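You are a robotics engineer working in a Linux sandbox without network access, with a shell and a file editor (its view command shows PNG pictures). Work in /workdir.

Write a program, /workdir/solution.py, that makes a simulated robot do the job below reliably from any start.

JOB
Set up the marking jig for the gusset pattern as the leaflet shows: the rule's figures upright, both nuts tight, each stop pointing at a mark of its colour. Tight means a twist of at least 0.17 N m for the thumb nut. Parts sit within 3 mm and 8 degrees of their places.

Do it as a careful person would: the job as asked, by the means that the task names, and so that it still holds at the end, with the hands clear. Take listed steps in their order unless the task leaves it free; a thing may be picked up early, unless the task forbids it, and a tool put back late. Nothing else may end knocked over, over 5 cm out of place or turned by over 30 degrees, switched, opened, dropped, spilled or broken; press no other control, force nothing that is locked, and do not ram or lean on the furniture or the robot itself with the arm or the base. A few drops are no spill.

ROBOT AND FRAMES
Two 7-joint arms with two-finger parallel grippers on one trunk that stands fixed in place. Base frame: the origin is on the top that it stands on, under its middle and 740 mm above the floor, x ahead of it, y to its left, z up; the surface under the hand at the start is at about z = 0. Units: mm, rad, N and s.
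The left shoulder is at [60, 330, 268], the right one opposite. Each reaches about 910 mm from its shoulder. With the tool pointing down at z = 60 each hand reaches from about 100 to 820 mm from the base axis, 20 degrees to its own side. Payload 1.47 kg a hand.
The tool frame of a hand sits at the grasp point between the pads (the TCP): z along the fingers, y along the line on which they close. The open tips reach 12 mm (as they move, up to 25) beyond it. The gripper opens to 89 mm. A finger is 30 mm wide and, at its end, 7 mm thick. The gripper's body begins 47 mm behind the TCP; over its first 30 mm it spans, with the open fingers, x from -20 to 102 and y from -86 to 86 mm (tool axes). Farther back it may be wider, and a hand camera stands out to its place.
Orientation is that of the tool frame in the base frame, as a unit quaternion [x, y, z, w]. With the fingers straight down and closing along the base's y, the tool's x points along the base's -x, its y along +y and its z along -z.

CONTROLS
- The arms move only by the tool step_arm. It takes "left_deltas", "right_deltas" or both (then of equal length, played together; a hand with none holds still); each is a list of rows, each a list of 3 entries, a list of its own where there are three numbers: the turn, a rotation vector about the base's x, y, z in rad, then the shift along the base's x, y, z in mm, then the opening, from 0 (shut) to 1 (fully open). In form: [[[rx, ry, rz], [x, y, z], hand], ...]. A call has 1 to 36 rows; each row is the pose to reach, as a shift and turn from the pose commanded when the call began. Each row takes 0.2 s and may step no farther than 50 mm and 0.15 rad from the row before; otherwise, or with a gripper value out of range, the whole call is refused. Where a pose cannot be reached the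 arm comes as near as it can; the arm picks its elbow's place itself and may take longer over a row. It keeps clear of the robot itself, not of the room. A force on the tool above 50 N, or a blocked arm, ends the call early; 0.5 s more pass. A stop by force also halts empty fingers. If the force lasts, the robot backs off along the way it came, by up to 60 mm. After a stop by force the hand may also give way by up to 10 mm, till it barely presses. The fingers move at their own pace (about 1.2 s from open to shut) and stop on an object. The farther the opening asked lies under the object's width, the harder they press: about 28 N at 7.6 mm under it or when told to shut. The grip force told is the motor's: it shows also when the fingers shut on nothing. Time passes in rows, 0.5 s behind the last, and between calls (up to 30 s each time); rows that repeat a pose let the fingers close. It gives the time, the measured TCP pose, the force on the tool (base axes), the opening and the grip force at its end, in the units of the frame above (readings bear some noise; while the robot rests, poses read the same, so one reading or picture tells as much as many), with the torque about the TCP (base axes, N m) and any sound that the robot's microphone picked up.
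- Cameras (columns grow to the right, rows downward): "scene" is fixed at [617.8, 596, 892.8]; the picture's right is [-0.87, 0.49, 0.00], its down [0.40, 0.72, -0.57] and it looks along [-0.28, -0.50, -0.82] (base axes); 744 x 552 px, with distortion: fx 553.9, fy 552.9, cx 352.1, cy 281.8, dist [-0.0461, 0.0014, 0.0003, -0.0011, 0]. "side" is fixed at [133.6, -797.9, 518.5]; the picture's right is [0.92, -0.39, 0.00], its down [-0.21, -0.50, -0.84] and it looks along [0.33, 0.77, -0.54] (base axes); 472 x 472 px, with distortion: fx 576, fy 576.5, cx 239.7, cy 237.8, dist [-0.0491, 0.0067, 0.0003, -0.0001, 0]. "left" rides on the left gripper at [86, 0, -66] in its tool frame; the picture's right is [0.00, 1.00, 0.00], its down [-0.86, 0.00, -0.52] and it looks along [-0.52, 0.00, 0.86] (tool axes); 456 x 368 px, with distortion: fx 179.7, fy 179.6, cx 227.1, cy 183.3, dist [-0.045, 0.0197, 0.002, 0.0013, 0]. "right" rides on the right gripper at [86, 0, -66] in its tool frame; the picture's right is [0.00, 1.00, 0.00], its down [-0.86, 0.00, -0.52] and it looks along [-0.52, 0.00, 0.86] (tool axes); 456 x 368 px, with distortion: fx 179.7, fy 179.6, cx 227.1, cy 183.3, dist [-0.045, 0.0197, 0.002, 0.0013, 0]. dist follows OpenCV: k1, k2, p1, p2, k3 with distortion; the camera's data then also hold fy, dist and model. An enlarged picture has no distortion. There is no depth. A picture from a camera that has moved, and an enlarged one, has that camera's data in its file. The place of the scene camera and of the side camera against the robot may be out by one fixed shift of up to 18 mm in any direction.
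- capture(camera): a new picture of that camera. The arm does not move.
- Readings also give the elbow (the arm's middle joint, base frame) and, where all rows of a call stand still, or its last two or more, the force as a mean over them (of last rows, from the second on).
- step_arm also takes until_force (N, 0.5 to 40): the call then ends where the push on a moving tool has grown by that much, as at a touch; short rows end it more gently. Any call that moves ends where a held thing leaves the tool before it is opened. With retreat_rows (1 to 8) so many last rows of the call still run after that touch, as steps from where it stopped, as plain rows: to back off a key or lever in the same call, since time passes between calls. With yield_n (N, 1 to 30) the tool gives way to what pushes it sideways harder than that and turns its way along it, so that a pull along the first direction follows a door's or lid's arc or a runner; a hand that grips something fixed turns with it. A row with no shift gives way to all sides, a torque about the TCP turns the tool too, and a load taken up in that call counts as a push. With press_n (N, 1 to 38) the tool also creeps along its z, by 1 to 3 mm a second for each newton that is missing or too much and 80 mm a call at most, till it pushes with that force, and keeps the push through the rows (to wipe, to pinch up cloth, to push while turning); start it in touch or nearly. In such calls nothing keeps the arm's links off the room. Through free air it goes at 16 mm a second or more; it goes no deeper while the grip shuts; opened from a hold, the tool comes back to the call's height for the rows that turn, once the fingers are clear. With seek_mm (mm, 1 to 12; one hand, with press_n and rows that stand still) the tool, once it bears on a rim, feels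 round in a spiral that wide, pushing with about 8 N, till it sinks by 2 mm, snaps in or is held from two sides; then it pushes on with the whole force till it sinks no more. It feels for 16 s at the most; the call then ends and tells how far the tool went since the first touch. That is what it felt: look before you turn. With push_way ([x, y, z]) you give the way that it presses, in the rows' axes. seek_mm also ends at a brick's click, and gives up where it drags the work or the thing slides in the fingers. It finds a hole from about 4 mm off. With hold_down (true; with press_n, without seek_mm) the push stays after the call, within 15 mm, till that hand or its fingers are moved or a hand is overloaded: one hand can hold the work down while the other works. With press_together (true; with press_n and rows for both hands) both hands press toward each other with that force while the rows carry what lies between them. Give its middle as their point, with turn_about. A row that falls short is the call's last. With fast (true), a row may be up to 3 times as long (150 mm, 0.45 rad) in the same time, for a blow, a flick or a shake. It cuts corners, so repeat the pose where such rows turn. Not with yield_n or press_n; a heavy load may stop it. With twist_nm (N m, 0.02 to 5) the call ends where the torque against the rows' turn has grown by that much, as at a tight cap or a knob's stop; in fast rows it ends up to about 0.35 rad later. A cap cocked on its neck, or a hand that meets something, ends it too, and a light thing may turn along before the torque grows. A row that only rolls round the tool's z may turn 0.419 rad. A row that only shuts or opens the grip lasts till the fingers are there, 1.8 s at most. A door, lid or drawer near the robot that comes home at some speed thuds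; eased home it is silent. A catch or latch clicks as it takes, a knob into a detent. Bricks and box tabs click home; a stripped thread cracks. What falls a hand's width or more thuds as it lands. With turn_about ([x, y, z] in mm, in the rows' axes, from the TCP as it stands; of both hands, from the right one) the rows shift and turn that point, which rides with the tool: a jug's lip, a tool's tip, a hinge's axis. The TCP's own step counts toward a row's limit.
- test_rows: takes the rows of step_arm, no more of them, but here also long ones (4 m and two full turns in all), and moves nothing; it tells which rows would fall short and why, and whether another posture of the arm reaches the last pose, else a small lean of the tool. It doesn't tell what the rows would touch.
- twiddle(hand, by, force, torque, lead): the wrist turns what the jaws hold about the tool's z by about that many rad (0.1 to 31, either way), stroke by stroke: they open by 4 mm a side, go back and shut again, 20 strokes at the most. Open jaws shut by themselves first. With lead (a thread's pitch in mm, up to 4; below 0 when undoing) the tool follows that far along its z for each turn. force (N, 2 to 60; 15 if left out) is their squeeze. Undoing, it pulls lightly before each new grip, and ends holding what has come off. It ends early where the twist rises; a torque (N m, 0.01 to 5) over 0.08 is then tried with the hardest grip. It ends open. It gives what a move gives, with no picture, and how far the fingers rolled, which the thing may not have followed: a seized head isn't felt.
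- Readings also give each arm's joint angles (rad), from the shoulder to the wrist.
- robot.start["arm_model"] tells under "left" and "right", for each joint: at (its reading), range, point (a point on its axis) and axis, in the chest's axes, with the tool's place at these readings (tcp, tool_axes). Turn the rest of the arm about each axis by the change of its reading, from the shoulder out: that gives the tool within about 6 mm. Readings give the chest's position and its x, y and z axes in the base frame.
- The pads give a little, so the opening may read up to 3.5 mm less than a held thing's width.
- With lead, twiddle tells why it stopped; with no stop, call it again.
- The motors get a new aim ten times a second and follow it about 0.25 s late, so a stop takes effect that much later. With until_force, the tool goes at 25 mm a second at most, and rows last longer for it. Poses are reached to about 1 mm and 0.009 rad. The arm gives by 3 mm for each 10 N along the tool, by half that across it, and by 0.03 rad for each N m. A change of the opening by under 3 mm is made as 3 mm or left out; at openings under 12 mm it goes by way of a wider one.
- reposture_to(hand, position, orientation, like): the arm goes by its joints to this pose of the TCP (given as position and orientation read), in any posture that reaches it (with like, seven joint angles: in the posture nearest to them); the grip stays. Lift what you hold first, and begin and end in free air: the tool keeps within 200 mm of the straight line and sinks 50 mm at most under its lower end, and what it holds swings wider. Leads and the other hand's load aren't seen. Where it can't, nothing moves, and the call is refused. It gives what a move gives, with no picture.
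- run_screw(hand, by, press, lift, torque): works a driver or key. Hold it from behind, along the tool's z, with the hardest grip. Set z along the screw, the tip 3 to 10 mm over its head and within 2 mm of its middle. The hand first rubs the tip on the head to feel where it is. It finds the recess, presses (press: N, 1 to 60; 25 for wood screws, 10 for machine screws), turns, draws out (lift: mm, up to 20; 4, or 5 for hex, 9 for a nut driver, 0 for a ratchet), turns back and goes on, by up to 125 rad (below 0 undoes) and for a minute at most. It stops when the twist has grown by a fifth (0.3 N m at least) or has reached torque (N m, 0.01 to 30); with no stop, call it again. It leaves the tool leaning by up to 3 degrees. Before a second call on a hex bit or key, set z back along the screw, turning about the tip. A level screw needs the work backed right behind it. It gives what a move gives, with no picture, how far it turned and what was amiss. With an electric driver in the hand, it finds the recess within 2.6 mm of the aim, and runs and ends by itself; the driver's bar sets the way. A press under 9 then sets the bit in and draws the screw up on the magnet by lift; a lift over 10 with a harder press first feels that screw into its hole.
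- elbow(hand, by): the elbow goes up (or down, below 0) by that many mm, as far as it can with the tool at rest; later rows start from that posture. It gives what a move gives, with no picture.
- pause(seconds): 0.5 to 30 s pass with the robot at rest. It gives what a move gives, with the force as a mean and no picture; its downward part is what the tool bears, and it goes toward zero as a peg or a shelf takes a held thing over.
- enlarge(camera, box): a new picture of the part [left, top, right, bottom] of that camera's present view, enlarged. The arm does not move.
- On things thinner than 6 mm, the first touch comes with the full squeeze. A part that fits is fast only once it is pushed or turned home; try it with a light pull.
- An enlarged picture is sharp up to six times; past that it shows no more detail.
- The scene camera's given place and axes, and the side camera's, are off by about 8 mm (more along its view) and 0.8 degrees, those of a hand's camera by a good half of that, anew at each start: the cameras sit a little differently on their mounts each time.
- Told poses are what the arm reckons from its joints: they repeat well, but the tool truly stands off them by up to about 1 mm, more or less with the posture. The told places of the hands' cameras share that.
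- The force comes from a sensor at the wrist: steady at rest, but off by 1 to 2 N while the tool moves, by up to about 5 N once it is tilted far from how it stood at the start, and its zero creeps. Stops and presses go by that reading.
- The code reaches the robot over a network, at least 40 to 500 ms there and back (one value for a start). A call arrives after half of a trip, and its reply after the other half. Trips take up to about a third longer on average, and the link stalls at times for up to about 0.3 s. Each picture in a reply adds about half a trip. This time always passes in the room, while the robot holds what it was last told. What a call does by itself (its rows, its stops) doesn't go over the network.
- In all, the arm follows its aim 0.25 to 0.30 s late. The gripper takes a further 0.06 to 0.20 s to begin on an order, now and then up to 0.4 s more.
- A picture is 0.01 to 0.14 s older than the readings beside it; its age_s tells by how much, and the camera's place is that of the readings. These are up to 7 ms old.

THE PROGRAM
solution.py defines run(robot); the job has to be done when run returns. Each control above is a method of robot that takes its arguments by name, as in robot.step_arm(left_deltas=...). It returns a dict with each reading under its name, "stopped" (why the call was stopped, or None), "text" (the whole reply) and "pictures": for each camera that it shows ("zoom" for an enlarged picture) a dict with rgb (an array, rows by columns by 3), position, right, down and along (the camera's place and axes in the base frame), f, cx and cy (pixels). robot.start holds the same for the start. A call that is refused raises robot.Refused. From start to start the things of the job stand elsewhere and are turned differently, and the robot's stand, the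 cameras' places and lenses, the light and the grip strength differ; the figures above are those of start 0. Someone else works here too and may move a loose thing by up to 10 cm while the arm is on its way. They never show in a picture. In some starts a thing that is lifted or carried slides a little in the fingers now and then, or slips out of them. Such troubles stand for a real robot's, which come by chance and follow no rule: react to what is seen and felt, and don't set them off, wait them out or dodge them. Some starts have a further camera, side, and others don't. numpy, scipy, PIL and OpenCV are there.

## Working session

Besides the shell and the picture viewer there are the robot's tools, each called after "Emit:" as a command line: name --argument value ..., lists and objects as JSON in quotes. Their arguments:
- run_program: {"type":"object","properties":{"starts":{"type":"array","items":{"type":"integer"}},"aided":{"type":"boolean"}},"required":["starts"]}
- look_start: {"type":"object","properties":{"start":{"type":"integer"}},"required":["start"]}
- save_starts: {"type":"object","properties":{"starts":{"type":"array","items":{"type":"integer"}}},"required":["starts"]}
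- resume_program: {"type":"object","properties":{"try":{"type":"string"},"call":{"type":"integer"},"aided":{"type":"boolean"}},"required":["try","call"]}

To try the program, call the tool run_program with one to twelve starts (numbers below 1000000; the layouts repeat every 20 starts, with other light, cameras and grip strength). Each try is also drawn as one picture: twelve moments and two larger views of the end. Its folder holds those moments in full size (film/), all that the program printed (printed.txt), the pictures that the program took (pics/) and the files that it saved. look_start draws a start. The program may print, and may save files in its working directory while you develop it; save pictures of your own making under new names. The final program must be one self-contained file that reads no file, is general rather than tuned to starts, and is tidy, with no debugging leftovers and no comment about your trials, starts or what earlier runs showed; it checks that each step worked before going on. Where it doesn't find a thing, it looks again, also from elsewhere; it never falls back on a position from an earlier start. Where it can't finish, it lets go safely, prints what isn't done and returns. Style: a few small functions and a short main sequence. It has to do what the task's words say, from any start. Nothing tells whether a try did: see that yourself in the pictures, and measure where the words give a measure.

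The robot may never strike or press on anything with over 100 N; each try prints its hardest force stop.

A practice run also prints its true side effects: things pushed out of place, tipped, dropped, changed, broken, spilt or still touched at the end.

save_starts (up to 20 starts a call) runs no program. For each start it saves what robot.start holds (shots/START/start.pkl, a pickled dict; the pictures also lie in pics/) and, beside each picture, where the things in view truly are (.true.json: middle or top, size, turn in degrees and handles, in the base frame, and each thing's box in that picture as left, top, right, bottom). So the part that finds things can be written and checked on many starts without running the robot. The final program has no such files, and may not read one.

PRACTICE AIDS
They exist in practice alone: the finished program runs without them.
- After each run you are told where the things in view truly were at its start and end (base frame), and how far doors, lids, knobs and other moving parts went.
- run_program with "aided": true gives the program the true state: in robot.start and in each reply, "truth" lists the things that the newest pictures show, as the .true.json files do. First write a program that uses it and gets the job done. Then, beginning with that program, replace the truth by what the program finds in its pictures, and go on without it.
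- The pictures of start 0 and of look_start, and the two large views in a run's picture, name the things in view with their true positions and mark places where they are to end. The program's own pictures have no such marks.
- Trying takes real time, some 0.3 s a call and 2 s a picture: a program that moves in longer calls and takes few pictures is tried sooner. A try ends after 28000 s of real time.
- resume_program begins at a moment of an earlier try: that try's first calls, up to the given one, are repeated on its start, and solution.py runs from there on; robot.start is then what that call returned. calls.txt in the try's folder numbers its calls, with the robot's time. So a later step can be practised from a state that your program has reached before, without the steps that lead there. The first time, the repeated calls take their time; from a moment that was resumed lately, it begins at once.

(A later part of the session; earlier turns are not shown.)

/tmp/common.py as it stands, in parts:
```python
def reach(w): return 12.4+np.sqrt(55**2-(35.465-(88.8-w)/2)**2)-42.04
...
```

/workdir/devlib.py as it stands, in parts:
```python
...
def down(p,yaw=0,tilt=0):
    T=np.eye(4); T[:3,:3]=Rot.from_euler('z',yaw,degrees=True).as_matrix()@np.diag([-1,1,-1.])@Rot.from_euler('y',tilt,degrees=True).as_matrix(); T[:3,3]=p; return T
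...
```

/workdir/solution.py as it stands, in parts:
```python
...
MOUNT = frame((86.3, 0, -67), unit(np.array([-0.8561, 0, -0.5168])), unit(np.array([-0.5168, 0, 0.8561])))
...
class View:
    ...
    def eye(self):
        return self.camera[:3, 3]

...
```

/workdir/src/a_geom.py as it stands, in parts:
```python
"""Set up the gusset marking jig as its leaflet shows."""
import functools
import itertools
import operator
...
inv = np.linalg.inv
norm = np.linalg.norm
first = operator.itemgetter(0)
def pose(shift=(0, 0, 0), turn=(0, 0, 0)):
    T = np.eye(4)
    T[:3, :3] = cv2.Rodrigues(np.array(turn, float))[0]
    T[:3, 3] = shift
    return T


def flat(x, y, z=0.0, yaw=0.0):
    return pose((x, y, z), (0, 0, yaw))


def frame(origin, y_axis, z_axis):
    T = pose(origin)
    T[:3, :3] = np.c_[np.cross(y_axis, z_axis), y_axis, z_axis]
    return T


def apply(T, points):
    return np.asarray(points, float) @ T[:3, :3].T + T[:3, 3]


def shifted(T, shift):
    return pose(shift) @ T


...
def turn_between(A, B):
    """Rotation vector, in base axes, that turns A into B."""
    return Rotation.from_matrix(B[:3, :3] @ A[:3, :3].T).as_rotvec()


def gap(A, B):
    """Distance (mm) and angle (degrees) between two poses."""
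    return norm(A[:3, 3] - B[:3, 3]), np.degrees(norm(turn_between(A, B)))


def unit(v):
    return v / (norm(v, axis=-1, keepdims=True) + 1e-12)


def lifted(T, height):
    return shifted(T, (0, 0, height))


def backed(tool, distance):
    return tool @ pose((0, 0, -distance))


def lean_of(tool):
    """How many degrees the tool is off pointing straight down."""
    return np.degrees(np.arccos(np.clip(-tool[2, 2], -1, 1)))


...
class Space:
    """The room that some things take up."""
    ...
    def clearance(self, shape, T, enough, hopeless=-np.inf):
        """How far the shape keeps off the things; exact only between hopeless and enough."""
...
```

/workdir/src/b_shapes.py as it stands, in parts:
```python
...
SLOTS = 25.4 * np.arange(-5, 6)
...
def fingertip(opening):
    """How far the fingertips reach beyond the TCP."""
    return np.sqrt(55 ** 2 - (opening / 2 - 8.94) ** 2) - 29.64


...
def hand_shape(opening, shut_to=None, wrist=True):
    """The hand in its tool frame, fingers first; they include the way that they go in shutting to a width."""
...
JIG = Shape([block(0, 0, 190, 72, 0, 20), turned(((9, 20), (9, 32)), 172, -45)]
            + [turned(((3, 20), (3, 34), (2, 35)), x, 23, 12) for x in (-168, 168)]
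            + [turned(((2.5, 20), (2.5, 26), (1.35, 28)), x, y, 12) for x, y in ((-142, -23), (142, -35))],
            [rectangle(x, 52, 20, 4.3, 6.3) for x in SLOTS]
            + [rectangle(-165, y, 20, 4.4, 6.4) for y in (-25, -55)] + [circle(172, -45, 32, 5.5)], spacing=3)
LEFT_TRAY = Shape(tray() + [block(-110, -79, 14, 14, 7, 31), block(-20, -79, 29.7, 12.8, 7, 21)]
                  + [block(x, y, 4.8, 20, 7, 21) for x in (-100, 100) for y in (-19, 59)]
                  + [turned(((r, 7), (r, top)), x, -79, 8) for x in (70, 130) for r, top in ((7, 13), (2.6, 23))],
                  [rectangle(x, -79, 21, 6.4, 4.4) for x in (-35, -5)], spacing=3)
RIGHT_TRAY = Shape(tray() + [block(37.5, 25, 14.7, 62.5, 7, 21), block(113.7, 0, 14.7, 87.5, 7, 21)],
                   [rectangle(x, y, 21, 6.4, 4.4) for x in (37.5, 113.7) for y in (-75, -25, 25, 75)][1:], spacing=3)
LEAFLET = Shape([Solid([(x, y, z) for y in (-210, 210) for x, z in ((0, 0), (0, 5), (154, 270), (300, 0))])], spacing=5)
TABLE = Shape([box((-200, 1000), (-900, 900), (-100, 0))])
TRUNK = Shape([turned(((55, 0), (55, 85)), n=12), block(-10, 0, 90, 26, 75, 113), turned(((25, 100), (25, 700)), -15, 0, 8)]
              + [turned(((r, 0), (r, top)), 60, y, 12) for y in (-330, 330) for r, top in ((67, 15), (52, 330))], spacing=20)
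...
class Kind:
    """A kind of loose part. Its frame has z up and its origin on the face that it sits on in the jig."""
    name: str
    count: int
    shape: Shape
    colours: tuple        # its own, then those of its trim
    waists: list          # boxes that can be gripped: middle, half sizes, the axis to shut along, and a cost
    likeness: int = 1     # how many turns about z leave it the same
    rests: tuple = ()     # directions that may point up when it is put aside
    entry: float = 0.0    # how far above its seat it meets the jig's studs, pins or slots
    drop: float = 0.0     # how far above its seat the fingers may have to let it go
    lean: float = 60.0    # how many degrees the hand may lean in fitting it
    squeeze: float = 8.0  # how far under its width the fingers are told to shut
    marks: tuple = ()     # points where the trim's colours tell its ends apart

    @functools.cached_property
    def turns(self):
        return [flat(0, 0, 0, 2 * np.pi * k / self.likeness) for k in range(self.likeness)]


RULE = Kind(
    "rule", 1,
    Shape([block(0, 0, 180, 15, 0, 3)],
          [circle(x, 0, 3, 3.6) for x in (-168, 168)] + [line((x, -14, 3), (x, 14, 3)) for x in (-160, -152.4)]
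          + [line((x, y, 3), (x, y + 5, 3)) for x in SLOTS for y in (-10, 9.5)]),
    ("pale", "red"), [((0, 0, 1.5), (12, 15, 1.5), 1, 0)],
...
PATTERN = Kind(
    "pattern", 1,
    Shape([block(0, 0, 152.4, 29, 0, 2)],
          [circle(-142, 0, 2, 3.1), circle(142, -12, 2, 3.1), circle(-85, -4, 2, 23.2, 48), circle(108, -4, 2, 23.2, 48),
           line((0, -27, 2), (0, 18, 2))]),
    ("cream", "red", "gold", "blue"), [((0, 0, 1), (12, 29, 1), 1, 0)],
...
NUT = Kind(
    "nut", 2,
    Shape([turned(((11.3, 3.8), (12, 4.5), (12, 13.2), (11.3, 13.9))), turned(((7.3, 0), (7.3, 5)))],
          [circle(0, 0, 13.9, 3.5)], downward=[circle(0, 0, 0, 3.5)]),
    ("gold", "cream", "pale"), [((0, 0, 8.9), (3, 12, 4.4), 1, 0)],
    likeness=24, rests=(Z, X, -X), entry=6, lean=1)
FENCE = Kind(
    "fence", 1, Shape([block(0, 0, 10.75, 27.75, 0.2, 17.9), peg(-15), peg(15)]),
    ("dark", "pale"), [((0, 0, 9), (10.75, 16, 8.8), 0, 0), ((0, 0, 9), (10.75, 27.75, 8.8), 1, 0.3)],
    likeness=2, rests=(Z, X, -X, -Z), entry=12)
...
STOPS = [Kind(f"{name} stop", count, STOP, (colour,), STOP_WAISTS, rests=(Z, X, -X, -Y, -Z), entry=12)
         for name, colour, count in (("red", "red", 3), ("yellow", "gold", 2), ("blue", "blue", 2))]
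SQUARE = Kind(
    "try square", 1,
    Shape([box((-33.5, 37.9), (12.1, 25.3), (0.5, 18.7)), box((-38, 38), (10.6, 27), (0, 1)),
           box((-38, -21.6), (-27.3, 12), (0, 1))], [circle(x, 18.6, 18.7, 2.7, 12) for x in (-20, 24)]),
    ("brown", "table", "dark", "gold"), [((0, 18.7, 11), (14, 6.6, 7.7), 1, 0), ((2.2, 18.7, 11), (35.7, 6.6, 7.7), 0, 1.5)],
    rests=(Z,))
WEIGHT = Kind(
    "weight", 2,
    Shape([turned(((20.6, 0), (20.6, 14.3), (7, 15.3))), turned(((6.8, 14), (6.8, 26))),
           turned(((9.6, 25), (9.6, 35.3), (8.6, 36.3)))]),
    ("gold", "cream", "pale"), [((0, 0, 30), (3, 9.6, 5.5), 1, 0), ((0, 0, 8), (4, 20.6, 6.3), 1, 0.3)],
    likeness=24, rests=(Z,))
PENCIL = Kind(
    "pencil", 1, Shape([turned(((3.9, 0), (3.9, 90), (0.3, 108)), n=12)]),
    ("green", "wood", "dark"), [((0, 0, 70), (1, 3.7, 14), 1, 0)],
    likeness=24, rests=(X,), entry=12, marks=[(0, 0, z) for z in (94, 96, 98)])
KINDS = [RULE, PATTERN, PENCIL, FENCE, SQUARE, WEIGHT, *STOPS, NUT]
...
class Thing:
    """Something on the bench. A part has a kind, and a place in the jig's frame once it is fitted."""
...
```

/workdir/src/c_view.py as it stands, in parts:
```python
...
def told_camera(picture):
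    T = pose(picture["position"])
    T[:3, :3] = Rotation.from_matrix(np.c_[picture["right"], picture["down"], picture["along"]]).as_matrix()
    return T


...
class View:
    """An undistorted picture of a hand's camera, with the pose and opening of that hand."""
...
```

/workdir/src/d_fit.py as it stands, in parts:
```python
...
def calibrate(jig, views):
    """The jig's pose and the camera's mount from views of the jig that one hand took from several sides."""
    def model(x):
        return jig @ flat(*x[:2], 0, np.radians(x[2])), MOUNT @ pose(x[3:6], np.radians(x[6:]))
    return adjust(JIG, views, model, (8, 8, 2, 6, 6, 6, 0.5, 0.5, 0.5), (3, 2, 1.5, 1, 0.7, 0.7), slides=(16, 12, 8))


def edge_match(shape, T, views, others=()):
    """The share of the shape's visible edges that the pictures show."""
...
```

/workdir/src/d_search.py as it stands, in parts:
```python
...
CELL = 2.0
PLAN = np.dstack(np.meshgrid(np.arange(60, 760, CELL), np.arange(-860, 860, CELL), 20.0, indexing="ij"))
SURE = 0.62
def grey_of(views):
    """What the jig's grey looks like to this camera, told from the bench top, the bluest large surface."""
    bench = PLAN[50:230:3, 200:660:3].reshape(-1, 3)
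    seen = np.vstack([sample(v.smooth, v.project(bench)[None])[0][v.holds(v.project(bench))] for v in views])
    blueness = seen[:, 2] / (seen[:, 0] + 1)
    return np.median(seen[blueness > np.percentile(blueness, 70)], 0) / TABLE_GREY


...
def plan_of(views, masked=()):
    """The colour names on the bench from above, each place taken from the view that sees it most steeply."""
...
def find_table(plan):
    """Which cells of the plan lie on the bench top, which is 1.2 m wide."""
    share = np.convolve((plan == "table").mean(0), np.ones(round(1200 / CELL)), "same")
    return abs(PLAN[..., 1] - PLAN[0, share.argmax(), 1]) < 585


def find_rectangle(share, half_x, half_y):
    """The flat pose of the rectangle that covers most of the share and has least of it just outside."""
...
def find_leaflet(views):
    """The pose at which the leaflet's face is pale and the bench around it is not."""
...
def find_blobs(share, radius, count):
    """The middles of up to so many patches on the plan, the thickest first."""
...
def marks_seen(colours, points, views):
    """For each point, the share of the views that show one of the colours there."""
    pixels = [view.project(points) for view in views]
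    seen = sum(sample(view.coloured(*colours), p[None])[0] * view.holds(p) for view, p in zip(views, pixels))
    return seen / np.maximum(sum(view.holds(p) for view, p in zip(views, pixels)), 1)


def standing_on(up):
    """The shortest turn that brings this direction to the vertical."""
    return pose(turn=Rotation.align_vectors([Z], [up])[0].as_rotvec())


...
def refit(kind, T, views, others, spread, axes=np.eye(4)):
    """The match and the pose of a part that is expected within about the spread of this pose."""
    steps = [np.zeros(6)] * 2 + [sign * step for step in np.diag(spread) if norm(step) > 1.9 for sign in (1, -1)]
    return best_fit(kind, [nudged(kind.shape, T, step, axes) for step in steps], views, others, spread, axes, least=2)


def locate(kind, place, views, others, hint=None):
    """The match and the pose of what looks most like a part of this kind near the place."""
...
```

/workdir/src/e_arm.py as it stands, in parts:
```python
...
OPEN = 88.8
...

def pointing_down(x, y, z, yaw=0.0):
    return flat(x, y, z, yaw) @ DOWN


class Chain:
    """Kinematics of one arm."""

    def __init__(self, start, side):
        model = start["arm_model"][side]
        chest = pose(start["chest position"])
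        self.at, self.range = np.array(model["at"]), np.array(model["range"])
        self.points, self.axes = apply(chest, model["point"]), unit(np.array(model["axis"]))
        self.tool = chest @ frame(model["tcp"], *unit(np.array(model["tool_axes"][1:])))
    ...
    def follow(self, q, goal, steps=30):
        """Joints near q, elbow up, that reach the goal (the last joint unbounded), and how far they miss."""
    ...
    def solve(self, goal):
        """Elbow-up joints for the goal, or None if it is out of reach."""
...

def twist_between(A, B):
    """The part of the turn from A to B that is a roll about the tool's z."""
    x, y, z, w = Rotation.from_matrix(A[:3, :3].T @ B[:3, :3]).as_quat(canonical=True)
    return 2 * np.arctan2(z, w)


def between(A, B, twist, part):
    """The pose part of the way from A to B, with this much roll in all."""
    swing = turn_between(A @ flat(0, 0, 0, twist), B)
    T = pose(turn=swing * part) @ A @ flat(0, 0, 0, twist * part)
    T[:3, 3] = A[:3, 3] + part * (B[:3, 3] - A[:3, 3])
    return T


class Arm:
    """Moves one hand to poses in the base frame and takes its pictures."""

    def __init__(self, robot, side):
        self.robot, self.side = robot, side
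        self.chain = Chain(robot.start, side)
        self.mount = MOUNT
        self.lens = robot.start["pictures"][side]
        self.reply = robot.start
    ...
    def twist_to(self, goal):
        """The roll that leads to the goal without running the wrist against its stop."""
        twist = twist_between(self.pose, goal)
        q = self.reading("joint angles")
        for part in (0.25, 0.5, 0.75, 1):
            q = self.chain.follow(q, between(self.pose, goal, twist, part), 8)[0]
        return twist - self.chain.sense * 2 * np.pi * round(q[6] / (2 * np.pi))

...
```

```bash
cd /workdir; python3 - <<'E'
s=open('src/e_arm.py').read()
a=s.index('def twist_between')
head=s[:a].rstrip('\n')
head=head.replace('''def pointing_down''','''class Trouble(Exception):
    """A step did not go as planned."""


def pointing_down''')
tw=s[a:s.index('class Arm:')]
head=head.replace("class Chain:",tw+'''def rows_between(A, B, stride, twist=None):
    """Poses that lead straight from A to B, at most a stride apart."""
    twist = twist_between(A, B) if twist is None else twist
    swing = norm(turn_between(A @ flat(0, 0, 0, twist), B))
    n = int(np.ceil(max(gap(A, B)[0] / stride, (abs(twist) + swing) / 0.145, 1)))
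    return [between(A, B, twist, k / n) for k in range(1, n + 1)]


class Chain:''')
s=head+'''

    def go(self, q, A, B):
        """The joints at B, the roll that leads there without passing the wrist's stop, and the worst miss on the way."""
        twist, worst = twist_between(A, B), 0
        for T in rows_between(A, B, 30)[::-4][::-1]:
            q, miss = self.follow(q, T, 8)
            worst = max(worst, miss)
        laps = 2 * np.pi * round(q[6] / (2 * np.pi))
        return q - laps * np.eye(7)[6], twist - self.sense * laps, worst


class Arm:
    """Moves one hand to poses in the base frame and takes its pictures."""

    def __init__(self, robot, side):
        self.robot, self.side, self.reply = robot, side, robot.start
        self.chain = Chain(robot.start, side)
        self.outward = np.sign(self.chain.shoulder[1])
        self.home = np.array([340, 230 * self.outward, 260])
        self.lens, self.mount, self.grey = robot.start["pictures"][side], MOUNT, None
        self.pose, self.asked, self.parked = self.measured(), OPEN, False
        self.camera_offset = (told_camera(self.lens) @ inv(MOUNT))[:3, 3] - self.pose[:3, 3]
        self.part, self.hold = None, None

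    def reading(self, name):
        return np.array(self.reply[f"{self.side}_{name}"])

    @property
    def opening(self):
        return float(self.reading("width"))

    def measured(self):
        return pose(self.reading("position"), Rotation.from_quat(self.reading("orientation")).as_rotvec())

    def distance_to(self, points):
        return norm(points[..., :2] - self.chain.shoulder[:2], axis=-1)

    def settle(self):
        self.reply = self.robot.pause(seconds=0.5)
        self.pose = self.measured()

    def deltas(self, poses):
        return {f"{self.side}_deltas": [[turn_between(self.pose, T).tolist(), (T[:3, 3] - self.pose[:3, 3]).tolist(),
                                         self.asked / OPEN] for T in poses]}

    def can_play(self, poses):
        every = -(-len(poses) // 36)
        return f"{self.side} hand would fall short" not in self.robot.test_rows(**self.deltas(poses[::-every][::-1]))

    def play(self, poses, **options):
        """Go through the poses, one a row. False if the call was stopped or fell short."""
        self.parked = False
        for start in range(0, len(poses), 36):
            batch = poses[start:start + 36]
            self.reply = self.robot.step_arm(**self.deltas(batch), **options)
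            self.pose = batch[-1]
            distance, angle = gap(self.pose, self.measured())
            if self.reply["stopped"] or distance > 4 or angle > 2:
                self.settle()
                return False
        return True

    def feel(self, goal, stride=5.0, force=5.0):
        """Go straight to the goal, but stop at a touch. Returns how far short of it the tool ends."""
        self.play(rows_between(self.pose, goal, stride), until_force=force)
        return gap(self.pose, goal)[0]

    def grip(self, opening):
        self.asked = float(np.clip(opening, 0, OPEN))
        self.play([self.pose])

    def grips(self, width):
        return width - 3.8 < self.opening < width + 2 and self.reading("gripper_force") > 5

    def twiddle(self, by, torque):
        """Screw on what is between the fingers. True if the twist rose to the torque."""
        self.reply = self.robot.twiddle(hand=self.side, by=float(by), lead=1.0, torque=torque)
        stopped, self.asked = self.reply["stopped"], self.opening
        self.settle()
        return "twist" in (stopped or "")

    def picture(self, box):
        picture = self.robot.enlarge(camera=self.side, box=[float(b) for b in box])["pictures"]["zoom"]
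        self.pose = shifted(told_camera(picture) @ inv(MOUNT), -self.camera_offset)
        return View(picture, self.pose, self.mount, self.opening, self.grey)

    def zoom(self, point, radius):
        """An enlarged picture of what lies within the radius of a point."""
        local = apply(inv(self.pose @ self.mount), point)
        size = np.array(self.lens["rgb"].shape[1::-1])
        half = size * np.clip(self.lens["f"] * radius * norm(local) / local[2] ** 2 / size[1], 1 / 12, 0.47)
        middle = np.clip((self.lens["cx"], self.lens["cy"]) + self.lens["f"] * local[:2] / local[2], half, size - half)
        return self.picture([*(middle - half), *(middle + half)])

    def tiles(self):
        """Four enlarged pictures that cover the camera's view."""
        size = np.array(self.lens["rgb"].shape[1::-1])
        corners = itertools.product((0.01, 0.47), (0.01, 0.25))
        return [self.picture([*(size * corner), *(size * np.add(corner, 0.52))]) for corner in corners]


'''
open('src/e_arm.py','w').write(s)
s=open('src/d_search.py').read()
s=s.replace("np.arange(60, 760, CELL)","np.arange(84, 760, CELL)").replace("PLAN[50:230:3, 200:660:3]","PLAN[40:220:3, 200:660:3]")
open('src/d_search.py','w').write(s)
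E
cat > src/f_bench.py <<'E'
# ---------------------------------------------------------------- the bench, and moving about it

class Bench:
    """The two arms and what is known of the things before them."""

    def __init__(self, robot):
        self.arms = [Arm(robot, "left"), Arm(robot, "right")]
        self.stand = [Thing(TABLE, np.eye(4)), Thing(TRUNK, np.eye(4))]
        self.jig = self.leaflet = self.top = None
        self.trays, self.parts = [], []
        self.hints = {}
        self.chance = np.random.default_rng(0)

    def things(self, but=None):
        return [t for t in (*self.stand, self.jig, self.leaflet, *self.trays, *self.parts) if t not in (None, but)]

    def near(self, point, reach, but=None):
        """The things that may hide some of what lies within the reach of a point."""
        return [t for t in self.things(but)[2:] if norm(t.centre - point) < t.shape.radius + reach + 60]

    def beside(self, part):
        return self.near(part.centre, part.shape.radius, part)

    def loose(self, kind):
        return [part for part in self.parts if part.kind is kind and part.place is None]

    def missing(self):
        return [kind for kind in KINDS for _ in range(kind.count - sum(part.kind is kind for part in self.parts))]

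    def forget(self, part):
        self.parts.remove(part)
        self.hints[part.kind] = part.pose

    def move_jig(self, T):
        self.jig.pose = T
        for part in self.parts:
            if part.place is not None:
                part.pose = T @ part.place

    def nearest_arm(self, point):
        return min(self.arms, key=lambda arm: arm.distance_to(point))


def route(bench, arm, A, B, q, part=None, hold=None):
    """Rows from A up, across and down to B that keep the hand and its part clear, and the joints at B."""
    space = Space(bench.things(part))
    hand = hand_shape(round(max(arm.asked, 0 if part else arm.opening) / 4) * 4 + 2)

    def room(T):
        least = space.clearance(hand, T, 14)
        return space.clearance(part.shape, T @ hold, least) if part else least
    for height, detour in itertools.product((0, 110, 150, 200, 260, 330), (False, True)):
        up, over = (lifted(T, max(0, height - T[2, 3])) for T in (A, B))
        rise, fall = rows_between(A, up, 30), rows_between(over, B, 25)
        corners = [up, over]
        if detour:
            corners.insert(1, between(up, over, twist_between(up, over), 0.5))
            corners[1][:2, 3] = arm.home[:2]
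        joints, across, worst = q, [], 0
        for start, end in zip(corners, corners[1:]):
            joints, twist, miss = arm.chain.go(joints, start, end)
            across += rows_between(start, end, 48, twist)
            worst = max(worst, miss)
        if worst < 0.02 and all(room(T) > min(room(end), 13) - 1 for end, rows in ((A, rise), (B, fall)) for T in rows):
            if all(room(T) > 13 for T in across):
                return rise + [up] + across + [over] + fall, joints
    raise Trouble(f"the {arm.side} hand has no free way")


def park(bench, arm):
    if not arm.parked:
        arm.asked = OPEN
        go(bench, arm, pointing_down(230, 560 * arm.outward, 280, np.pi / 2 * arm.outward))
        arm.parked = True


def go(bench, arm, goal):
    if not arm.play(route(bench, arm, arm.pose, goal, arm.reading("joint angles"), arm.part, arm.hold)[0]):
        raise Trouble(f"the {arm.side} hand was stopped on its way")


def make_way(bench, arm):
    for other in bench.arms:
        if other is not arm:
            park(bench, other)


def travel(bench, arm, goal):
    make_way(bench, arm)
    go(bench, arm, goal)


def look_from(bench, arm, point, distance, turn):
    """Bring the camera to about this distance from the point: beyond it, or so many degrees around it."""
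    away = point - arm.chain.shoulder
    T = pointing_down(0, 0, 0, np.arctan2(away[1], away[0]) + np.pi + np.radians(turn))
    T[:3, 3] = point - T[:3, :3] @ (MOUNT[:3, 3] + distance * unit(np.array([-0.45, 0, 1])))
    T[2, 3] = max(T[2, 3], 160)
    arm.asked, space = OPEN, Space(bench.things())
    for pull in (0, 0.15, 0.3, 0.5, 0.75, 1):
        goal = shifted(T, pull * (arm.home - T[:3, 3]))
        if strain(arm, goal) < 1.5 and space.clearance(hand_shape(OPEN), goal, 25) > 24:
            with contextlib.suppress(Trouble):
                return travel(bench, arm, goal)
    raise Trouble(f"the {arm.side} hand finds no place to look from")


def strain(arm, tool):
    """How awkward a pose is for the arm: 0 if easy, infinite if out of reach."""
    q = arm.chain.solve(tool)
    if q is None:
        return np.inf
    over = np.maximum(0, (1 - q[3], q[3] - 2.7, abs(q[4]) - 1, 0.35 - q[5], abs(q[6]) - 1.6, abs(q[6]) - 2.5))
    return over @ (2.5, 3, 0.4, 2, 0.4, 4)


# ---------------------------------------------------------------- taking stock

OVERLOOKS = ((330, 330, 0), (420, 250, 180), (380, 400, 90), (380, 150, -90))


def overview(bench, attempt):
    """For each arm, pictures of its side of the bench from high up; each attempt looks from elsewhere."""
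    x, y, yaw = OVERLOOKS[attempt % len(OVERLOOKS)]
    views = {}
    for arm in sorted(bench.arms, key=lambda arm: arm.parked):
        arm.asked = OPEN
        travel(bench, arm, pointing_down(x, y * arm.outward, 380, np.radians(yaw) * arm.outward))
        views[arm] = arm.tiles()
        if arm.grey is None:
            arm.grey = grey_of(views[arm])
        for view in views[arm]:
            view.grey = arm.grey
    return views


def set_camera(bench, arm, far_views, attempt):
    """Find how the camera sits on the hand, and with it the jig's exact pose. True if the pictures then agree."""
    close_views = []
    for x, distance, turn in ((-110, 230, -135), (110, 300, -45), (-110, 300, 45), (110, 230, 135)):
        point = apply(bench.jig.pose, (x, 0, 20))
        look_from(bench, arm, point, distance + 30 * attempt, turn)
        close_views.append(arm.zoom(point, 125))
    views, found = close_views + far_views, []
    for turn in (0, np.pi):
        T, mount = calibrate(bench.jig.pose @ flat(0, 0, 0, turn), views)
        found.append((min(edge_match(JIG, T, [view]) for view in close_views), T, mount))
    merit, bench.jig.pose, arm.mount = max(found, key=first)
    for view in views:
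        view.mount = arm.mount
    return merit > 0.55


def find_tray(shape, plan, side, views):
    rough = find_rectangle(np.isin(plan, ("wood", "cream", "gold", "brown", "red")) * side, 155, 105)
    poses = [fit(shape, rough @ flat(0, 0, 0, turn), views, (6, 6, 0.3, 0.1, 0.1, 2), slides=(10, 6)) for turn in (0, np.pi)]
    return Thing(shape, max(poses, key=lambda T: edge_match(shape, T, views)))


def survey(bench):
    """Find the jig, the leaflet and the trays, set both cameras, and find the parts."""
    for attempt in range(3):
        tiles = overview(bench, attempt)
        views = sum(tiles.values(), [])
        plan = plan_of(views)
        bench.top = find_table(plan)
        bench.leaflet = Thing(LEAFLET, find_leaflet(views))
        bench.jig = Thing(JIG, find_rectangle((plan == "pale") * bench.top, 190, 72))
        if all(set_camera(bench, arm, tiles[arm], attempt) for arm in reversed(tiles)):
            break
    else:
        raise Trouble("the jig was not found")
    bench.leaflet.pose, plan = find_leaflet(views), plan_of(views)
    leftward = PLAN[..., 1] > bench.jig.pose[1, 3]
    bench.trays = [find_tray(shape, plan, bench.top * side, tiles[arm])
                   for shape, side, arm in zip((LEFT_TRAY, RIGHT_TRAY), (leftward, ~leftward), bench.arms)]
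    for kind, place in ((RULE, (0, -19, 21)), (PATTERN, (0, 59, 21)), (PENCIL, (-110, -79, 7))):
        bench.hints[kind] = bench.trays[0].pose @ pose(place)
    search(bench, views)


def likely_places(bench, views, spare):
    """Where the plan shows the colours of missing parts that no known thing explains: kinds, point and rough pose."""
    wanted = [kind for kind in bench.missing() if kind not in bench.hints]
    plan = plan_of(views, [bench.leaflet, *bench.parts] + [Thing(kind.shape, T) for kind, T in bench.hints.items()])
    places = []
    for colour in dict.fromkeys(kind.colours[0] for kind in wanted):
        kinds, share = [kind for kind in wanted if kind.colours[0] == colour], (plan == colour) * bench.top
        if kinds[0] in (RULE, PATTERN):
            share *= JIG.solids[0].distance(apply(inv(bench.jig.pose), PLAN.reshape(-1, 3))).reshape(share.shape) > 8 \
                if colour == "pale" else True
            T = lifted(find_rectangle(share, *kinds[0].shape.corners.max(0)[:2]), 15)
            places.append((kinds, T[:3, 3], T))
        else:
            radius = min(kind.shape.radius for kind in kinds)
            places += [(list(dict.fromkeys(kinds)), point, None) for point in find_blobs(share, radius, len(kinds) + spare)]
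    return places


def identify(bench, kinds, point, hint, views):
    """Add the missing part that these views show near the point, if they show one."""
    best = SURE, None, None
    for kind in kinds:
        if kind in bench.missing() and best[0] < 0.85:
            best = max(best, (*locate(kind, point, views, bench.near(point, kind.shape.radius), hint), kind), key=first)
    _, T, kind = best
    if kind:
        part = Thing(kind.shape, T, kind)
        if all(norm(other.centre - part.centre) > 8 for other in bench.parts):
            bench.parts.append(part)


def inspect(bench, places, attempt):
    """Look at the places from three sides, group by group, and add the parts that lie there."""
    while places:
        arm = min((bench.nearest_arm(point) for _, point, _ in places), key=lambda arm: arm.parked)
        points = np.array([point for _, point, _ in places])
        own = np.array([bench.nearest_arm(point) is arm for point in points])
        chosen = own & (norm(points - np.median(points[own], 0), axis=1) < 260)
        chosen[own.argmax()] |= not chosen.any()
        group, places = list(itertools.compress(places, chosen)), list(itertools.compress(places, ~chosen))
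        middle = (points[chosen].min(0) + points[chosen].max(0)) / 2
        radii = [1.2 * max(kind.shape.radius for kind in kinds) + 18 for kinds, _, _ in group]
        shots = []
        for turn in np.array((-120, 0, 120)) + (0, 20, -20)[attempt % 3]:
            look_from(bench, arm, middle, 250 if len(group) == 1 and radii[0] < 100 else 320, turn)
            shots.append([arm.zoom(point, radius) for point, radius in zip([middle, *points[chosen]], [220, *radii])])
        wide_views, *close_views = map(list, zip(*shots))
        for tray in bench.trays:
            if norm(tray.centre - middle) < 120:
                tray.pose = fit(tray.shape, tray.pose, wide_views, (2, 2, 0.3, 0.1, 0.1, 0.7), bench.parts, (4,))
        for place, views in zip(group, close_views):
            identify(bench, *place, views)


def search(bench, views=None):
    """Look for the parts that aren't accounted for: where they are expected, and then all over the bench."""
    for attempt in range(5):
        places = [([kind], apply(T, kind.shape.centre), T) for kind, T in bench.hints.items()]
        if views:
            places += likely_places(bench, views, attempt)
        bench.hints = {}
        inspect(bench, places, attempt)
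        if not bench.missing():
            return
        views = sum(overview(bench, attempt).values(), []) if attempt < 4 else None


E
cat > src/g_plan.py <<'E'
# ---------------------------------------------------------------- choosing how to move a part

@dataclass(eq=False)
class Grasp:
    """The tool's pose in a part's frame, the part's width there, and the opening to come and go with."""
    pose: np.ndarray
    width: float
    opening: float
    cost: float

    @property
    def hand(self):
        return hand_shape(self.opening, self.width + 5)


@functools.cache
def ways_to_hold(kind):
    """For each direction from which the fingers can take the kind by a waist, its grasps, the firmest first."""
    ways = []
    for middle, half, axis, cost in kind.waists:
        closing, u, v = np.roll(np.eye(3), -axis, 0)
        width, tip = 2 * half[axis], fingertip(2 * half[axis])
        face = middle + np.array([a * u + b * v for a, b in itertools.product(np.linspace(-0.9, 0.9, 10), repeat=2)]) * half
        for angle, sign in itertools.product(np.radians(range(0, 360, 10)), (1, -1) if kind.likeness == 1 else (1,)):
            z, grasps = np.cos(angle) * u + np.sin(angle) * v, []
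            extent = abs(z) @ half
            for depth, side in itertools.product(np.arange(extent + 1.5, 3.4 - extent, -max(1.5, extent / 7)), (0, -6, 6, -12, 12)):
                T = frame(middle + z * (depth - tip), sign * closing, z) @ pose((side, 0, 0))
                local = apply(inv(T), face)
                cover = np.mean((abs(local[:, 0]) < 15) & (abs(local[:, 2] - tip + 20) < 20))
                if cover > 0.25 and width < 75:
                    firmness = cost + 2.5 * (1 - cover) ** 2 + 0.02 * abs(side) + 0.01 * (extent - depth)
                    grasps += [Grasp(T, width, width + play, firmness + extra) for play, extra in ((11, 0), (6, 0.6))]
            if grasps:
                ways.append(sorted(grasps, key=lambda grasp: grasp.cost))
    return ways


def lookout(tool):
    """Where the hand waits and looks before it goes to this pose."""
    return lifted(backed(tool, 55), 60)


class Stance:
    """A way of holding a part at one pose, and what that costs in strain and in lack of room."""

    def __init__(self, part, way, T, space, cost, place=None):
        self.part, self.way, self.pose, self.space, self.cost, self.place = part, way, T, space, cost, place
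        self.strains, self.squeezes = {}, {}

    def strain(self, arm):
        if arm not in self.strains:
            self.strains[arm] = strain(arm, self.pose @ self.way[0].pose) + 0.1 * arm.parked
        return self.strains[arm]

    def tightness(self, grasp):
        if grasp not in self.squeezes:
            tool, least = lifted(self.pose, self.part.kind.drop) @ grasp.pose, 3.5
            for T in (tool, backed(tool, 12), backed(tool, 35), lifted(tool, 20), lookout(tool)):
                least = self.space.clearance(grasp.hand, T, least, 0.7) if least > 0.7 else least
            self.squeezes[grasp] = 0.3 * (3.5 - least) ** 2 if least > 0.7 else np.inf
        return self.squeezes[grasp]


@dataclass
class Leg:
    """One move of a part by one hand."""
    arm: Arm
    grasp: Grasp
    take: Stance
    give: Stance


def uprightness(up):
    """0 for a part that stands upright, 1 for one that lies, 2 for one that is upside down."""
    return round(np.arccos(np.clip(up[2], -1, 1)) / (np.pi / 2))


def resting_poses(bench, part, next_arm):
    """Costs and poses for putting the part aside on clear bench, where the next arm can take it up."""
    spots = PLAN[::10, ::10][(bench.top & np.roll(bench.top, 40, 1) & np.roll(bench.top, -40, 1))[::10, ::10]] * (1, 1, 0.3)
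    room = np.min([t.shape.distance(apply(inv(t.pose), spots)) for t in bench.things()[1:]], 0)
    costs = np.where(room > part.shape.radius + 12, (np.maximum(0, 130 - room) / 70) ** 2, np.inf)
    costs += norm(spots - part.centre, axis=1) / 600
    for arm in (bench.nearest_arm(part.centre), next_arm):
        costs += np.maximum(0, abs(arm.distance_to(spots) - 430) - 110) / 80
    found = []
    for _ in range(3):
        spot, cost = spots[costs.argmin()], costs.min() + 3.5 + 3 * part.moves
        costs[norm(spots - spot, axis=1) < 110] = np.inf
        for up, yaw in itertools.product(part.kind.rests, np.radians(range(0, 360, 30))):
            R = flat(0, 0, 0, yaw) @ standing_on(up)
            T = shifted(R, (*(spot - apply(R, part.shape.centre))[:2], -apply(R, part.shape.corners)[:, 2].min()))
            inward = max(0, R[:2, 2] @ unit(next_arm.chain.shoulder - spot)[:2])
            found.append((cost + 3 * uprightness(up) + 3 * (uprightness(up) >= uprightness(part.pose[2])) + inward, T, None))
    return found


def pairings(bench, part, ends, doubt):
    """Stances for taking the part and for giving it up at one of the ends, paired, with the cost of their leaning."""
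    kind, crowded, free = part.kind, Space(bench.things()), Space(bench.things(part))
    ups = np.array([T[2, :3] for _, T, _ in ends]).reshape(-1, 3)
    for way in ways_to_hold(kind):
        tool, takes, gives = way[0].pose, [], []
        for T in (part.pose @ turn for turn in kind.turns):
            if lean_of(T @ tool) < 62:
                cost = 1.2 * (lean_of(T @ tool) / 45) ** 2 + doubt * bench.chance.random()
                takes.append(Stance(part, way, T, crowded, cost))
        for cost, T, place in itertools.compress(ends, (ups @ tool[:3, 2] < -0.45) & bool(takes)):
            lean, camera_down = lean_of(T @ tool), max(0, -(T @ tool)[2, 0])
            if place is None:
                gives.append(Stance(part, way, T, free, cost + (lean / 45) ** 2))
            elif lean <= kind.lean:
                gives.append(Stance(part, way, T, free, cost + 2 * (lean / 45) ** 2 + 1.5 * camera_down, place))
        yield from ((take.cost + give.cost, take, give) for take in takes for give in gives)


def cheapest(pairs, arms):
    best, least = None, np.inf
    for (base, take, give), arm in itertools.product(pairs, arms):
        if base >= least:
            break
        for stance in (take, give):
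            base += stance.strain(arm) if base < least else 0
        for grasp in take.way:
            cost = base + grasp.cost
            if cost >= least:
                break
            for stance in (take, give):
                cost += stance.tightness(grasp) if cost < least else 0
            if cost < least:
                best, least = Leg(arm, grasp, take, give), cost
    return best


def out_of_reach(bench, leg):
    """The stance that the arm can't get to along a free way, if there is one."""
    arm, part, hold = leg.arm, leg.take.part, inv(leg.grasp.pose)
    take, give = leg.take.pose @ leg.grasp.pose, leg.give.pose @ leg.grasp.pose
    make_way(bench, arm)
    arm.asked, stance = leg.grasp.opening, leg.take
    with contextlib.suppress(Trouble):
        rows, q = route(bench, arm, arm.pose, lookout(take), arm.reading("joint angles"))
        rows += [backed(take, 35), take]
        if arm.can_play(rows):
            stance = leg.give
            rows += [take] + route(bench, arm, lifted(take, RISE), lifted(give, part.kind.entry + HOVER), q, part, hold)[0]
            if arm.can_play(rows + [give]):
                return None
    return stance


def choose_leg(bench, jobs, doubt):
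    """The best leg for one of the jobs, each a part with its possible ends; None if there is none."""
    pairs = sorted((pair for part, ends in jobs for pair in pairings(bench, part, ends, doubt)), key=first)
    for _ in range(20):
        leg = cheapest(pairs, bench.arms)
        stance = leg and out_of_reach(bench, leg)
        if not stance:
            return leg
        stance.strains[leg.arm] = np.inf


def plan_move(bench, kind, place, doubt):
    """A leg that fits a part of this kind, or makes that easier: by turning it, passing it on or clearing its neighbour."""
    goal, parts = bench.jig.pose @ place, bench.loose(kind)
    next_arm = bench.nearest_arm(goal[:3, 3])
    seats = [(0, goal @ turn, place @ turn) for turn in kind.turns]
    leg = choose_leg(bench, [(part, seats + resting_poses(bench, part, next_arm)) for part in parts], doubt)
    if not leg:
        def distance(other):
            return min(norm(other.centre - point) for point in [goal[:3, 3]] + [part.centre for part in parts])
        for other in sorted((p for p in bench.parts if p.place is None and p not in parts and distance(p) < 130), key=distance):
            leg = leg or choose_leg(bench, [(other, resting_poses(bench, other, next_arm))], doubt)
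    if not leg:
        raise Trouble(f"no grasp reaches the {kind.name}")
    return leg


E
cat > src/h_work.py <<'E'
# ---------------------------------------------------------------- moving a part

RISE, HOVER = 45, 25
STUD_THREAD = 6


def look_at(bench, arm, part, spread, views=()):
    """Take one more picture of a part that lies about where it is expected, and correct its pose."""
    views = [*views, arm.zoom(part.centre, 1.15 * part.shape.radius + 8)]
    merit, T = refit(part.kind, part.pose, views, bench.beside(part), spread)
    if merit < 0.55:
        raise Trouble(f"the {part.kind.name} is not where it was expected")
    part.pose = T
    return views


def take(bench, leg):
    """Go to the part, looking twice on the way, grip it and lift it."""
    arm, part, grasp = leg.arm, leg.take.part, leg.grasp
    spread = (2, 2, 1.5, 1, 1, 3) if part.shape.radius < 100 else (2, 2, 1, 0.3, 0.2, 0.7)
    part.pose = leg.take.pose
    travel(bench, arm, lookout(part.pose @ grasp.pose))
    views = look_at(bench, arm, part, spread)
    if arm.feel(backed(part.pose @ grasp.pose, 35), 10) > 3:
        raise Trouble(f"something is in the way of the {part.kind.name}")
    look_at(bench, arm, part, spread, views)
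    distance, angle = gap(part.pose, leg.take.pose)
    if distance > 6 or angle > 8:
        raise Trouble(f"the {part.kind.name} has moved")
    if arm.feel(part.pose @ grasp.pose, 2.5, 4) > 2.5 + part.kind.drop / 4:
        raise Trouble(f"the fingers don't get around the {part.kind.name}")
    arm.grip(grasp.width - part.kind.squeeze)
    if not arm.grips(grasp.width):
        raise Trouble(f"the fingers missed the {part.kind.name}")
    arm.part, arm.hold = part, inv(arm.pose) @ part.pose
    arm.hold[1, 3] = inv(grasp.pose)[1, 3]
    if arm.feel(lifted(arm.pose, RISE), 5, 12) > 5 or not arm.grips(grasp.width):
        raise Trouble(f"the {part.kind.name} did not come up")


def aim(bench, leg):
    """See how the part sits in the fingers and where the jig lies; returns the tool's pose with the part at its end."""
    arm, part, kind = leg.arm, leg.take.part, leg.take.part.kind
    part.pose = arm.pose @ arm.hold
    views = [arm.zoom(part.centre, 1.15 * part.shape.radius + 12)]
    spread = np.array((2, 0.5, 2, 1.5, 5, 1.5)) * (1, 1, 1, *[min(1, 50 / part.shape.radius)] * 3)
    merit, T = refit(kind, arm.pose @ arm.hold, views, bench.beside(part), spread, arm.pose)
    if merit < 0.7:
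        slid = refit(kind, arm.pose @ arm.hold, views, bench.beside(part), spread * (4, 1, 3, 1, 3, 1), arm.pose)
        merit, T = max((merit, T), slid, key=first)
    if merit < 0.5 or not arm.grips(leg.grasp.width):
        raise Trouble(f"the {kind.name} has slipped")
    part.pose, arm.hold = T, inv(arm.pose) @ T
    if leg.give.place is None:
        return leg.give.pose @ inv(arm.hold)
    if part.shape.radius < 100:
        views.append(arm.zoom(apply(bench.jig.pose, leg.give.place[:3, 3]), 130))
    bench.move_jig(fit(JIG, bench.jig.pose, views, (1.5, 1.5, 0.7, 0.1, 0.1, 0.4), bench.parts))
    return bench.jig.pose @ leg.give.place @ inv(arm.hold)


def deliver(bench, leg):
    """Carry the part over its end, line it up, and lower it till it or a finger touches."""
    arm, part, kind = leg.arm, leg.take.part, leg.take.part.kind
    entry = 0 if leg.give.place is None else kind.entry
    travel(bench, arm, lifted(leg.give.pose @ inv(arm.hold), kind.entry + HOVER))
    for _ in range(3):
        for look in range(4):
            goal = aim(bench, leg)
            if look and offset(kind, part.pose, lifted(goal @ arm.hold, entry + 6), 0.2) < 0.8:
                break
            if Space(bench.things(part)).clearance(leg.grasp.hand, lifted(goal, kind.drop), 1) < -1.5:
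                raise Trouble(f"the {kind.name} has slid too far in the fingers")
            arm.feel(lifted(goal, entry + 6))
        if arm.feel(lifted(goal, -1.5), 1.5, 4) < kind.drop + 4.5:
            part.pose = goal @ arm.hold
            return
        arm.feel(lifted(goal, entry + 12), 5, 12)
    raise Trouble(f"the {kind.name} does not go in")


def offset(kind, T, goal, height_share=0.6):
    """How far the farthest corner of a part lies from where it would be at the goal; height counts less."""
    corners = kind.shape.corners * (1, 1, 1) if kind.likeness < 3 else kind.shape.corners * Z
    return min(norm((apply(T, corners) - apply(goal @ turn, corners)) * (1, 1, height_share), axis=1).max() for turn in kind.turns[:2])


def let_go(arm, opening):
    arm.part = None
    arm.grip(opening)
    start = arm.pose
    arm.feel(backed(start, 35), 5, 10)
    arm.play(rows_between(arm.pose, lookout(start), 25))


def put_back(bench, leg):
    """After trouble: lower what the hand still holds where it came from, let go, and have the part looked for."""
    arm, part = leg.arm, leg.take.part
    if arm.part and arm.grips(leg.grasp.width):
        with contextlib.suppress(Trouble):
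            if arm.pose[2, 3] > (leg.take.pose @ leg.grasp.pose)[2, 3] + 15 or gap(arm.pose @ arm.hold, leg.take.pose)[0] > 15:
                travel(bench, arm, lifted(leg.take.pose @ inv(arm.hold), RISE))
        arm.feel(lifted(arm.pose, -arm.pose[2, 3]), 3, 4)
    if arm.part:
        part.pose = arm.pose @ arm.hold
        part.pose[2, 3] = min(part.pose[2, 3], 25)
    let_go(arm, leg.grasp.opening)
    bench.forget(part)


def move(bench, leg):
    part = leg.take.part
    try:
        take(bench, leg)
        deliver(bench, leg)
    except Trouble:
        put_back(bench, leg)
        raise
    let_go(leg.arm, leg.grasp.opening)
    part.moves += 1
    try:
        look_at(bench, leg.arm, part, (1.5, 1.5, 1, 2, 2, 2) if part.shape.radius < 100 else (1, 1, 1, 0.5, 0.5, 0.3))
    except Trouble:
        bench.forget(part)
        raise


def put_in_place(bench, kind, place):
    """Bring a part of this kind to its place, given in the jig's frame, and return it."""
    setbacks = 0
    for _ in range(12):
        try:
            if bench.hints or not bench.loose(kind):
                search(bench)
            for part in bench.parts:
                if part.kind is kind and offset(kind, part.pose, bench.jig.pose @ place) < kind.leeway:
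                    part.place = place
                    return part
            if not bench.loose(kind):
                break
            move(bench, plan_move(bench, kind, place, 0.7 * setbacks))
        except Trouble as trouble:
            print(f"Trying again: {trouble}.")
            setbacks += 1
    raise Trouble(f"the {kind.name} could not be {'fitted' if bench.loose(kind) else 'found'}")


def tighten(bench, nut):
    """Screw a nut that rests on its stud down until it is tight."""
    seat = lifted(nut.place, -STUD_THREAD)
    arm = min(bench.arms, key=lambda arm: arm.distance_to(nut.centre) + 100 * arm.parked)
    tools = [nut.pose @ turn @ pointing_down(0, 0, 5 + fingertip(24)) for turn in NUT.turns]
    space = Space(bench.things(nut))
    tool = min(tools, key=lambda T: strain(arm, T) + norm(turn_between(arm.pose, T)) / 9
               - space.clearance(hand_shape(36), T, 10))
    arm.asked = 36
    travel(bench, arm, lookout(tool))
    if arm.feel(backed(tool, 12), 10) > 3 or arm.feel(tool, 2.5) > 3:
        raise Trouble("the fingers don't get around the nut")
    for _ in range(5):
        sunk = tool[2, 3] - arm.pose[2, 3]
        if sunk > STUD_THREAD + 2 or arm.twiddle(min(31, 2 * np.pi * (STUD_THREAD + 2.2 - sunk)), 0.2):
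            break
    firm = [arm.twiddle(2, torque) for torque in (0.22, 0.3)]
    let_go(arm, 36)
    nut.pose = bench.jig.pose @ seat
    look_at(bench, arm, nut, (0.5, 0.5, 3, 1, 1, 1))
    if not any(firm) or offset(NUT, nut.pose, bench.jig.pose @ seat) > 2:
        raise Trouble("a nut could not be tightened")
    nut.place = seat


# ---------------------------------------------------------------- the job

def read_marks(bench):
    """For each kind of stop, the slots (their x in the jig) that face the pattern's marks of its colour."""
    pattern = next(part for part in bench.parts if part.kind is PATTERN)
    arm = min(bench.arms, key=lambda arm: arm.distance_to(pattern.centre) + 200 * arm.parked)
    views = []
    for turn in (0, 90, -90, 45):
        look_from(bench, arm, pattern.centre, 260, turn)
        views += [arm.zoom(apply(pattern.pose, (x, 20, 2)), 85) for x in (-65, 65)]
        T = fit(pattern.shape, pattern.pose, views, (2, 2, 0.5, 0.1, 0.1, 0.5), bench.beside(pattern))
        slots = {kind: SLOTS[marks_seen(kind.colours, apply(T, PATTERN.marks), views) > 0.45] for kind in STOPS}
        if all(len(slots[kind]) == kind.count for kind in STOPS):
            return slots
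    raise Trouble("the pattern's marks could not be read")


def disturbed(bench):
    """Look over the jig from two sides; returns the parts that have left their places."""
    found = []
    for side in (-1, 1):
        parts = [part for part in bench.parts if part.place is not None and part.kind not in (RULE, PATTERN, NUT)
                 and side * (part.place[0, 3] - 1) > 0]
        middle = apply(bench.jig.pose, (90 * side, 0, 20))
        arm, shots = min(bench.arms, key=lambda arm: arm.distance_to(middle) + 200 * arm.parked), []
        for turn in (-70, 70):
            look_from(bench, arm, middle, 280, turn)
            shots.append([arm.zoom(middle, 150)] + [arm.zoom(part.centre, 1.15 * part.shape.radius + 15) for part in parts])
        wide_views, *close_views = map(list, zip(*shots))
        bench.move_jig(fit(JIG, bench.jig.pose, wide_views, (1.5, 1.5, 1, 0.1, 0.1, 0.4), bench.parts))
        for part, views in zip(parts, close_views):
            merit, T = refit(part.kind, part.pose, views, bench.beside(part), (1.5, 1.5, 1, 2, 2, 2))
            if merit < 0.55 or offset(part.kind, T, part.pose) > part.kind.leeway:
                found.append(part)
    return found


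def assemble(bench):
    """The leaflet's steps, in its order."""
    put_in_place(bench, RULE, flat(0, 23, 20))
    for x in (-168, 168):
        tighten(bench, put_in_place(bench, NUT, flat(x, 23, 23 + STUD_THREAD)))
    put_in_place(bench, FENCE, flat(-165, -40, 20))
    put_in_place(bench, PATTERN, flat(0, -23, 20))
    for kind, slots in read_marks(bench).items():
        for x in slots:
            put_in_place(bench, kind, flat(x, 52, 20))
    put_in_place(bench, SQUARE, flat(38, -20.2, 22))
    for x in (-85, 108):
        put_in_place(bench, WEIGHT, flat(x, -27, 22))
    put_in_place(bench, PENCIL, flat(172, -45, 20))


def recheck(bench):
    for _ in range(3):
        strays = [(part, part.place) for part in disturbed(bench)]
        if not strays:
            return
        for part, place in strays:
            bench.forget(part)
            put_in_place(bench, part.kind, place)
    raise Trouble("parts keep leaving their places")


def run(robot):
    bench = Bench(robot)
    try:
        survey(bench)
        assemble(bench)
        recheck(bench)
        print("The jig is set up.")
    except (Trouble, robot.Refused) as trouble:
        undone = [kind.name for kind in KINDS if bench.loose(kind) or kind in bench.missing()]
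        print(f"Not done: {trouble}. Still to be fitted: {', '.join(undone) or 'nothing'}.")
    for arm in bench.arms:
        with contextlib.suppress(Trouble, robot.Refused):
            park(bench, arm)
E
python3 - <<'E'
s=open('/workdir/src/a_geom.py').read()
s=s.replace("import functools\n","import contextlib\nimport functools\n")
open('/workdir/src/a_geom.py','w').write(s)
s=open('/workdir/src/b_shapes.py').read()
s=s.replace("    marks: tuple = ()","    leeway: float = 2.3   # how far off its place it may be seen to sit\n    marks: tuple = ()").replace("likeness=24, rests=(X,), entry=12,","likeness=24, rests=(X, -X), entry=12, leeway=16,")
open('/workdir/src/b_shapes.py','w').write(s)
E
cat /tmp/a3.out
```

```text
3 pencil 0.79 [ 1.   2.3 -1.8] 0 0 0
4 fence 0.69 [ 0.1 -0.7 -0.1] 90 90 53
4 yellow stop 0.9 [ 1.6  0.  -1.7] 0 0 0
4 blue stop 0.93 [ 1.5 -1.  -1.6] 0 0 0
5 fence 0.85 [-1.4  1.3  2.3] 0 0 1
5 nut 0.89 [-1.4  1.3  1.2] 8 11 0
10 pencil 0.75 [  0.6  -0.4 -10.9] 180 0 0
18 try square 0.82 [-0.1  0.5 -2.5] 2 0 0
red stop [0.83 0.89 0.93] 1.0
yellow stop [0.81 0.9  0.93] 1.1
blue stop [0.81 0.87 0.93] 1.2
fence [0.69 0.8  0.93] 3.1
nut [0.77 0.85 0.91] 1.6
try square [0.79 0.83 0.88] 3.0
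weight [0.81 0.87 0.9 ] 1.1
pencil [0.75 0.82 0.85] 1.9

real	2m1.871s
user	3m51.409s
sys	0m2.396s
```

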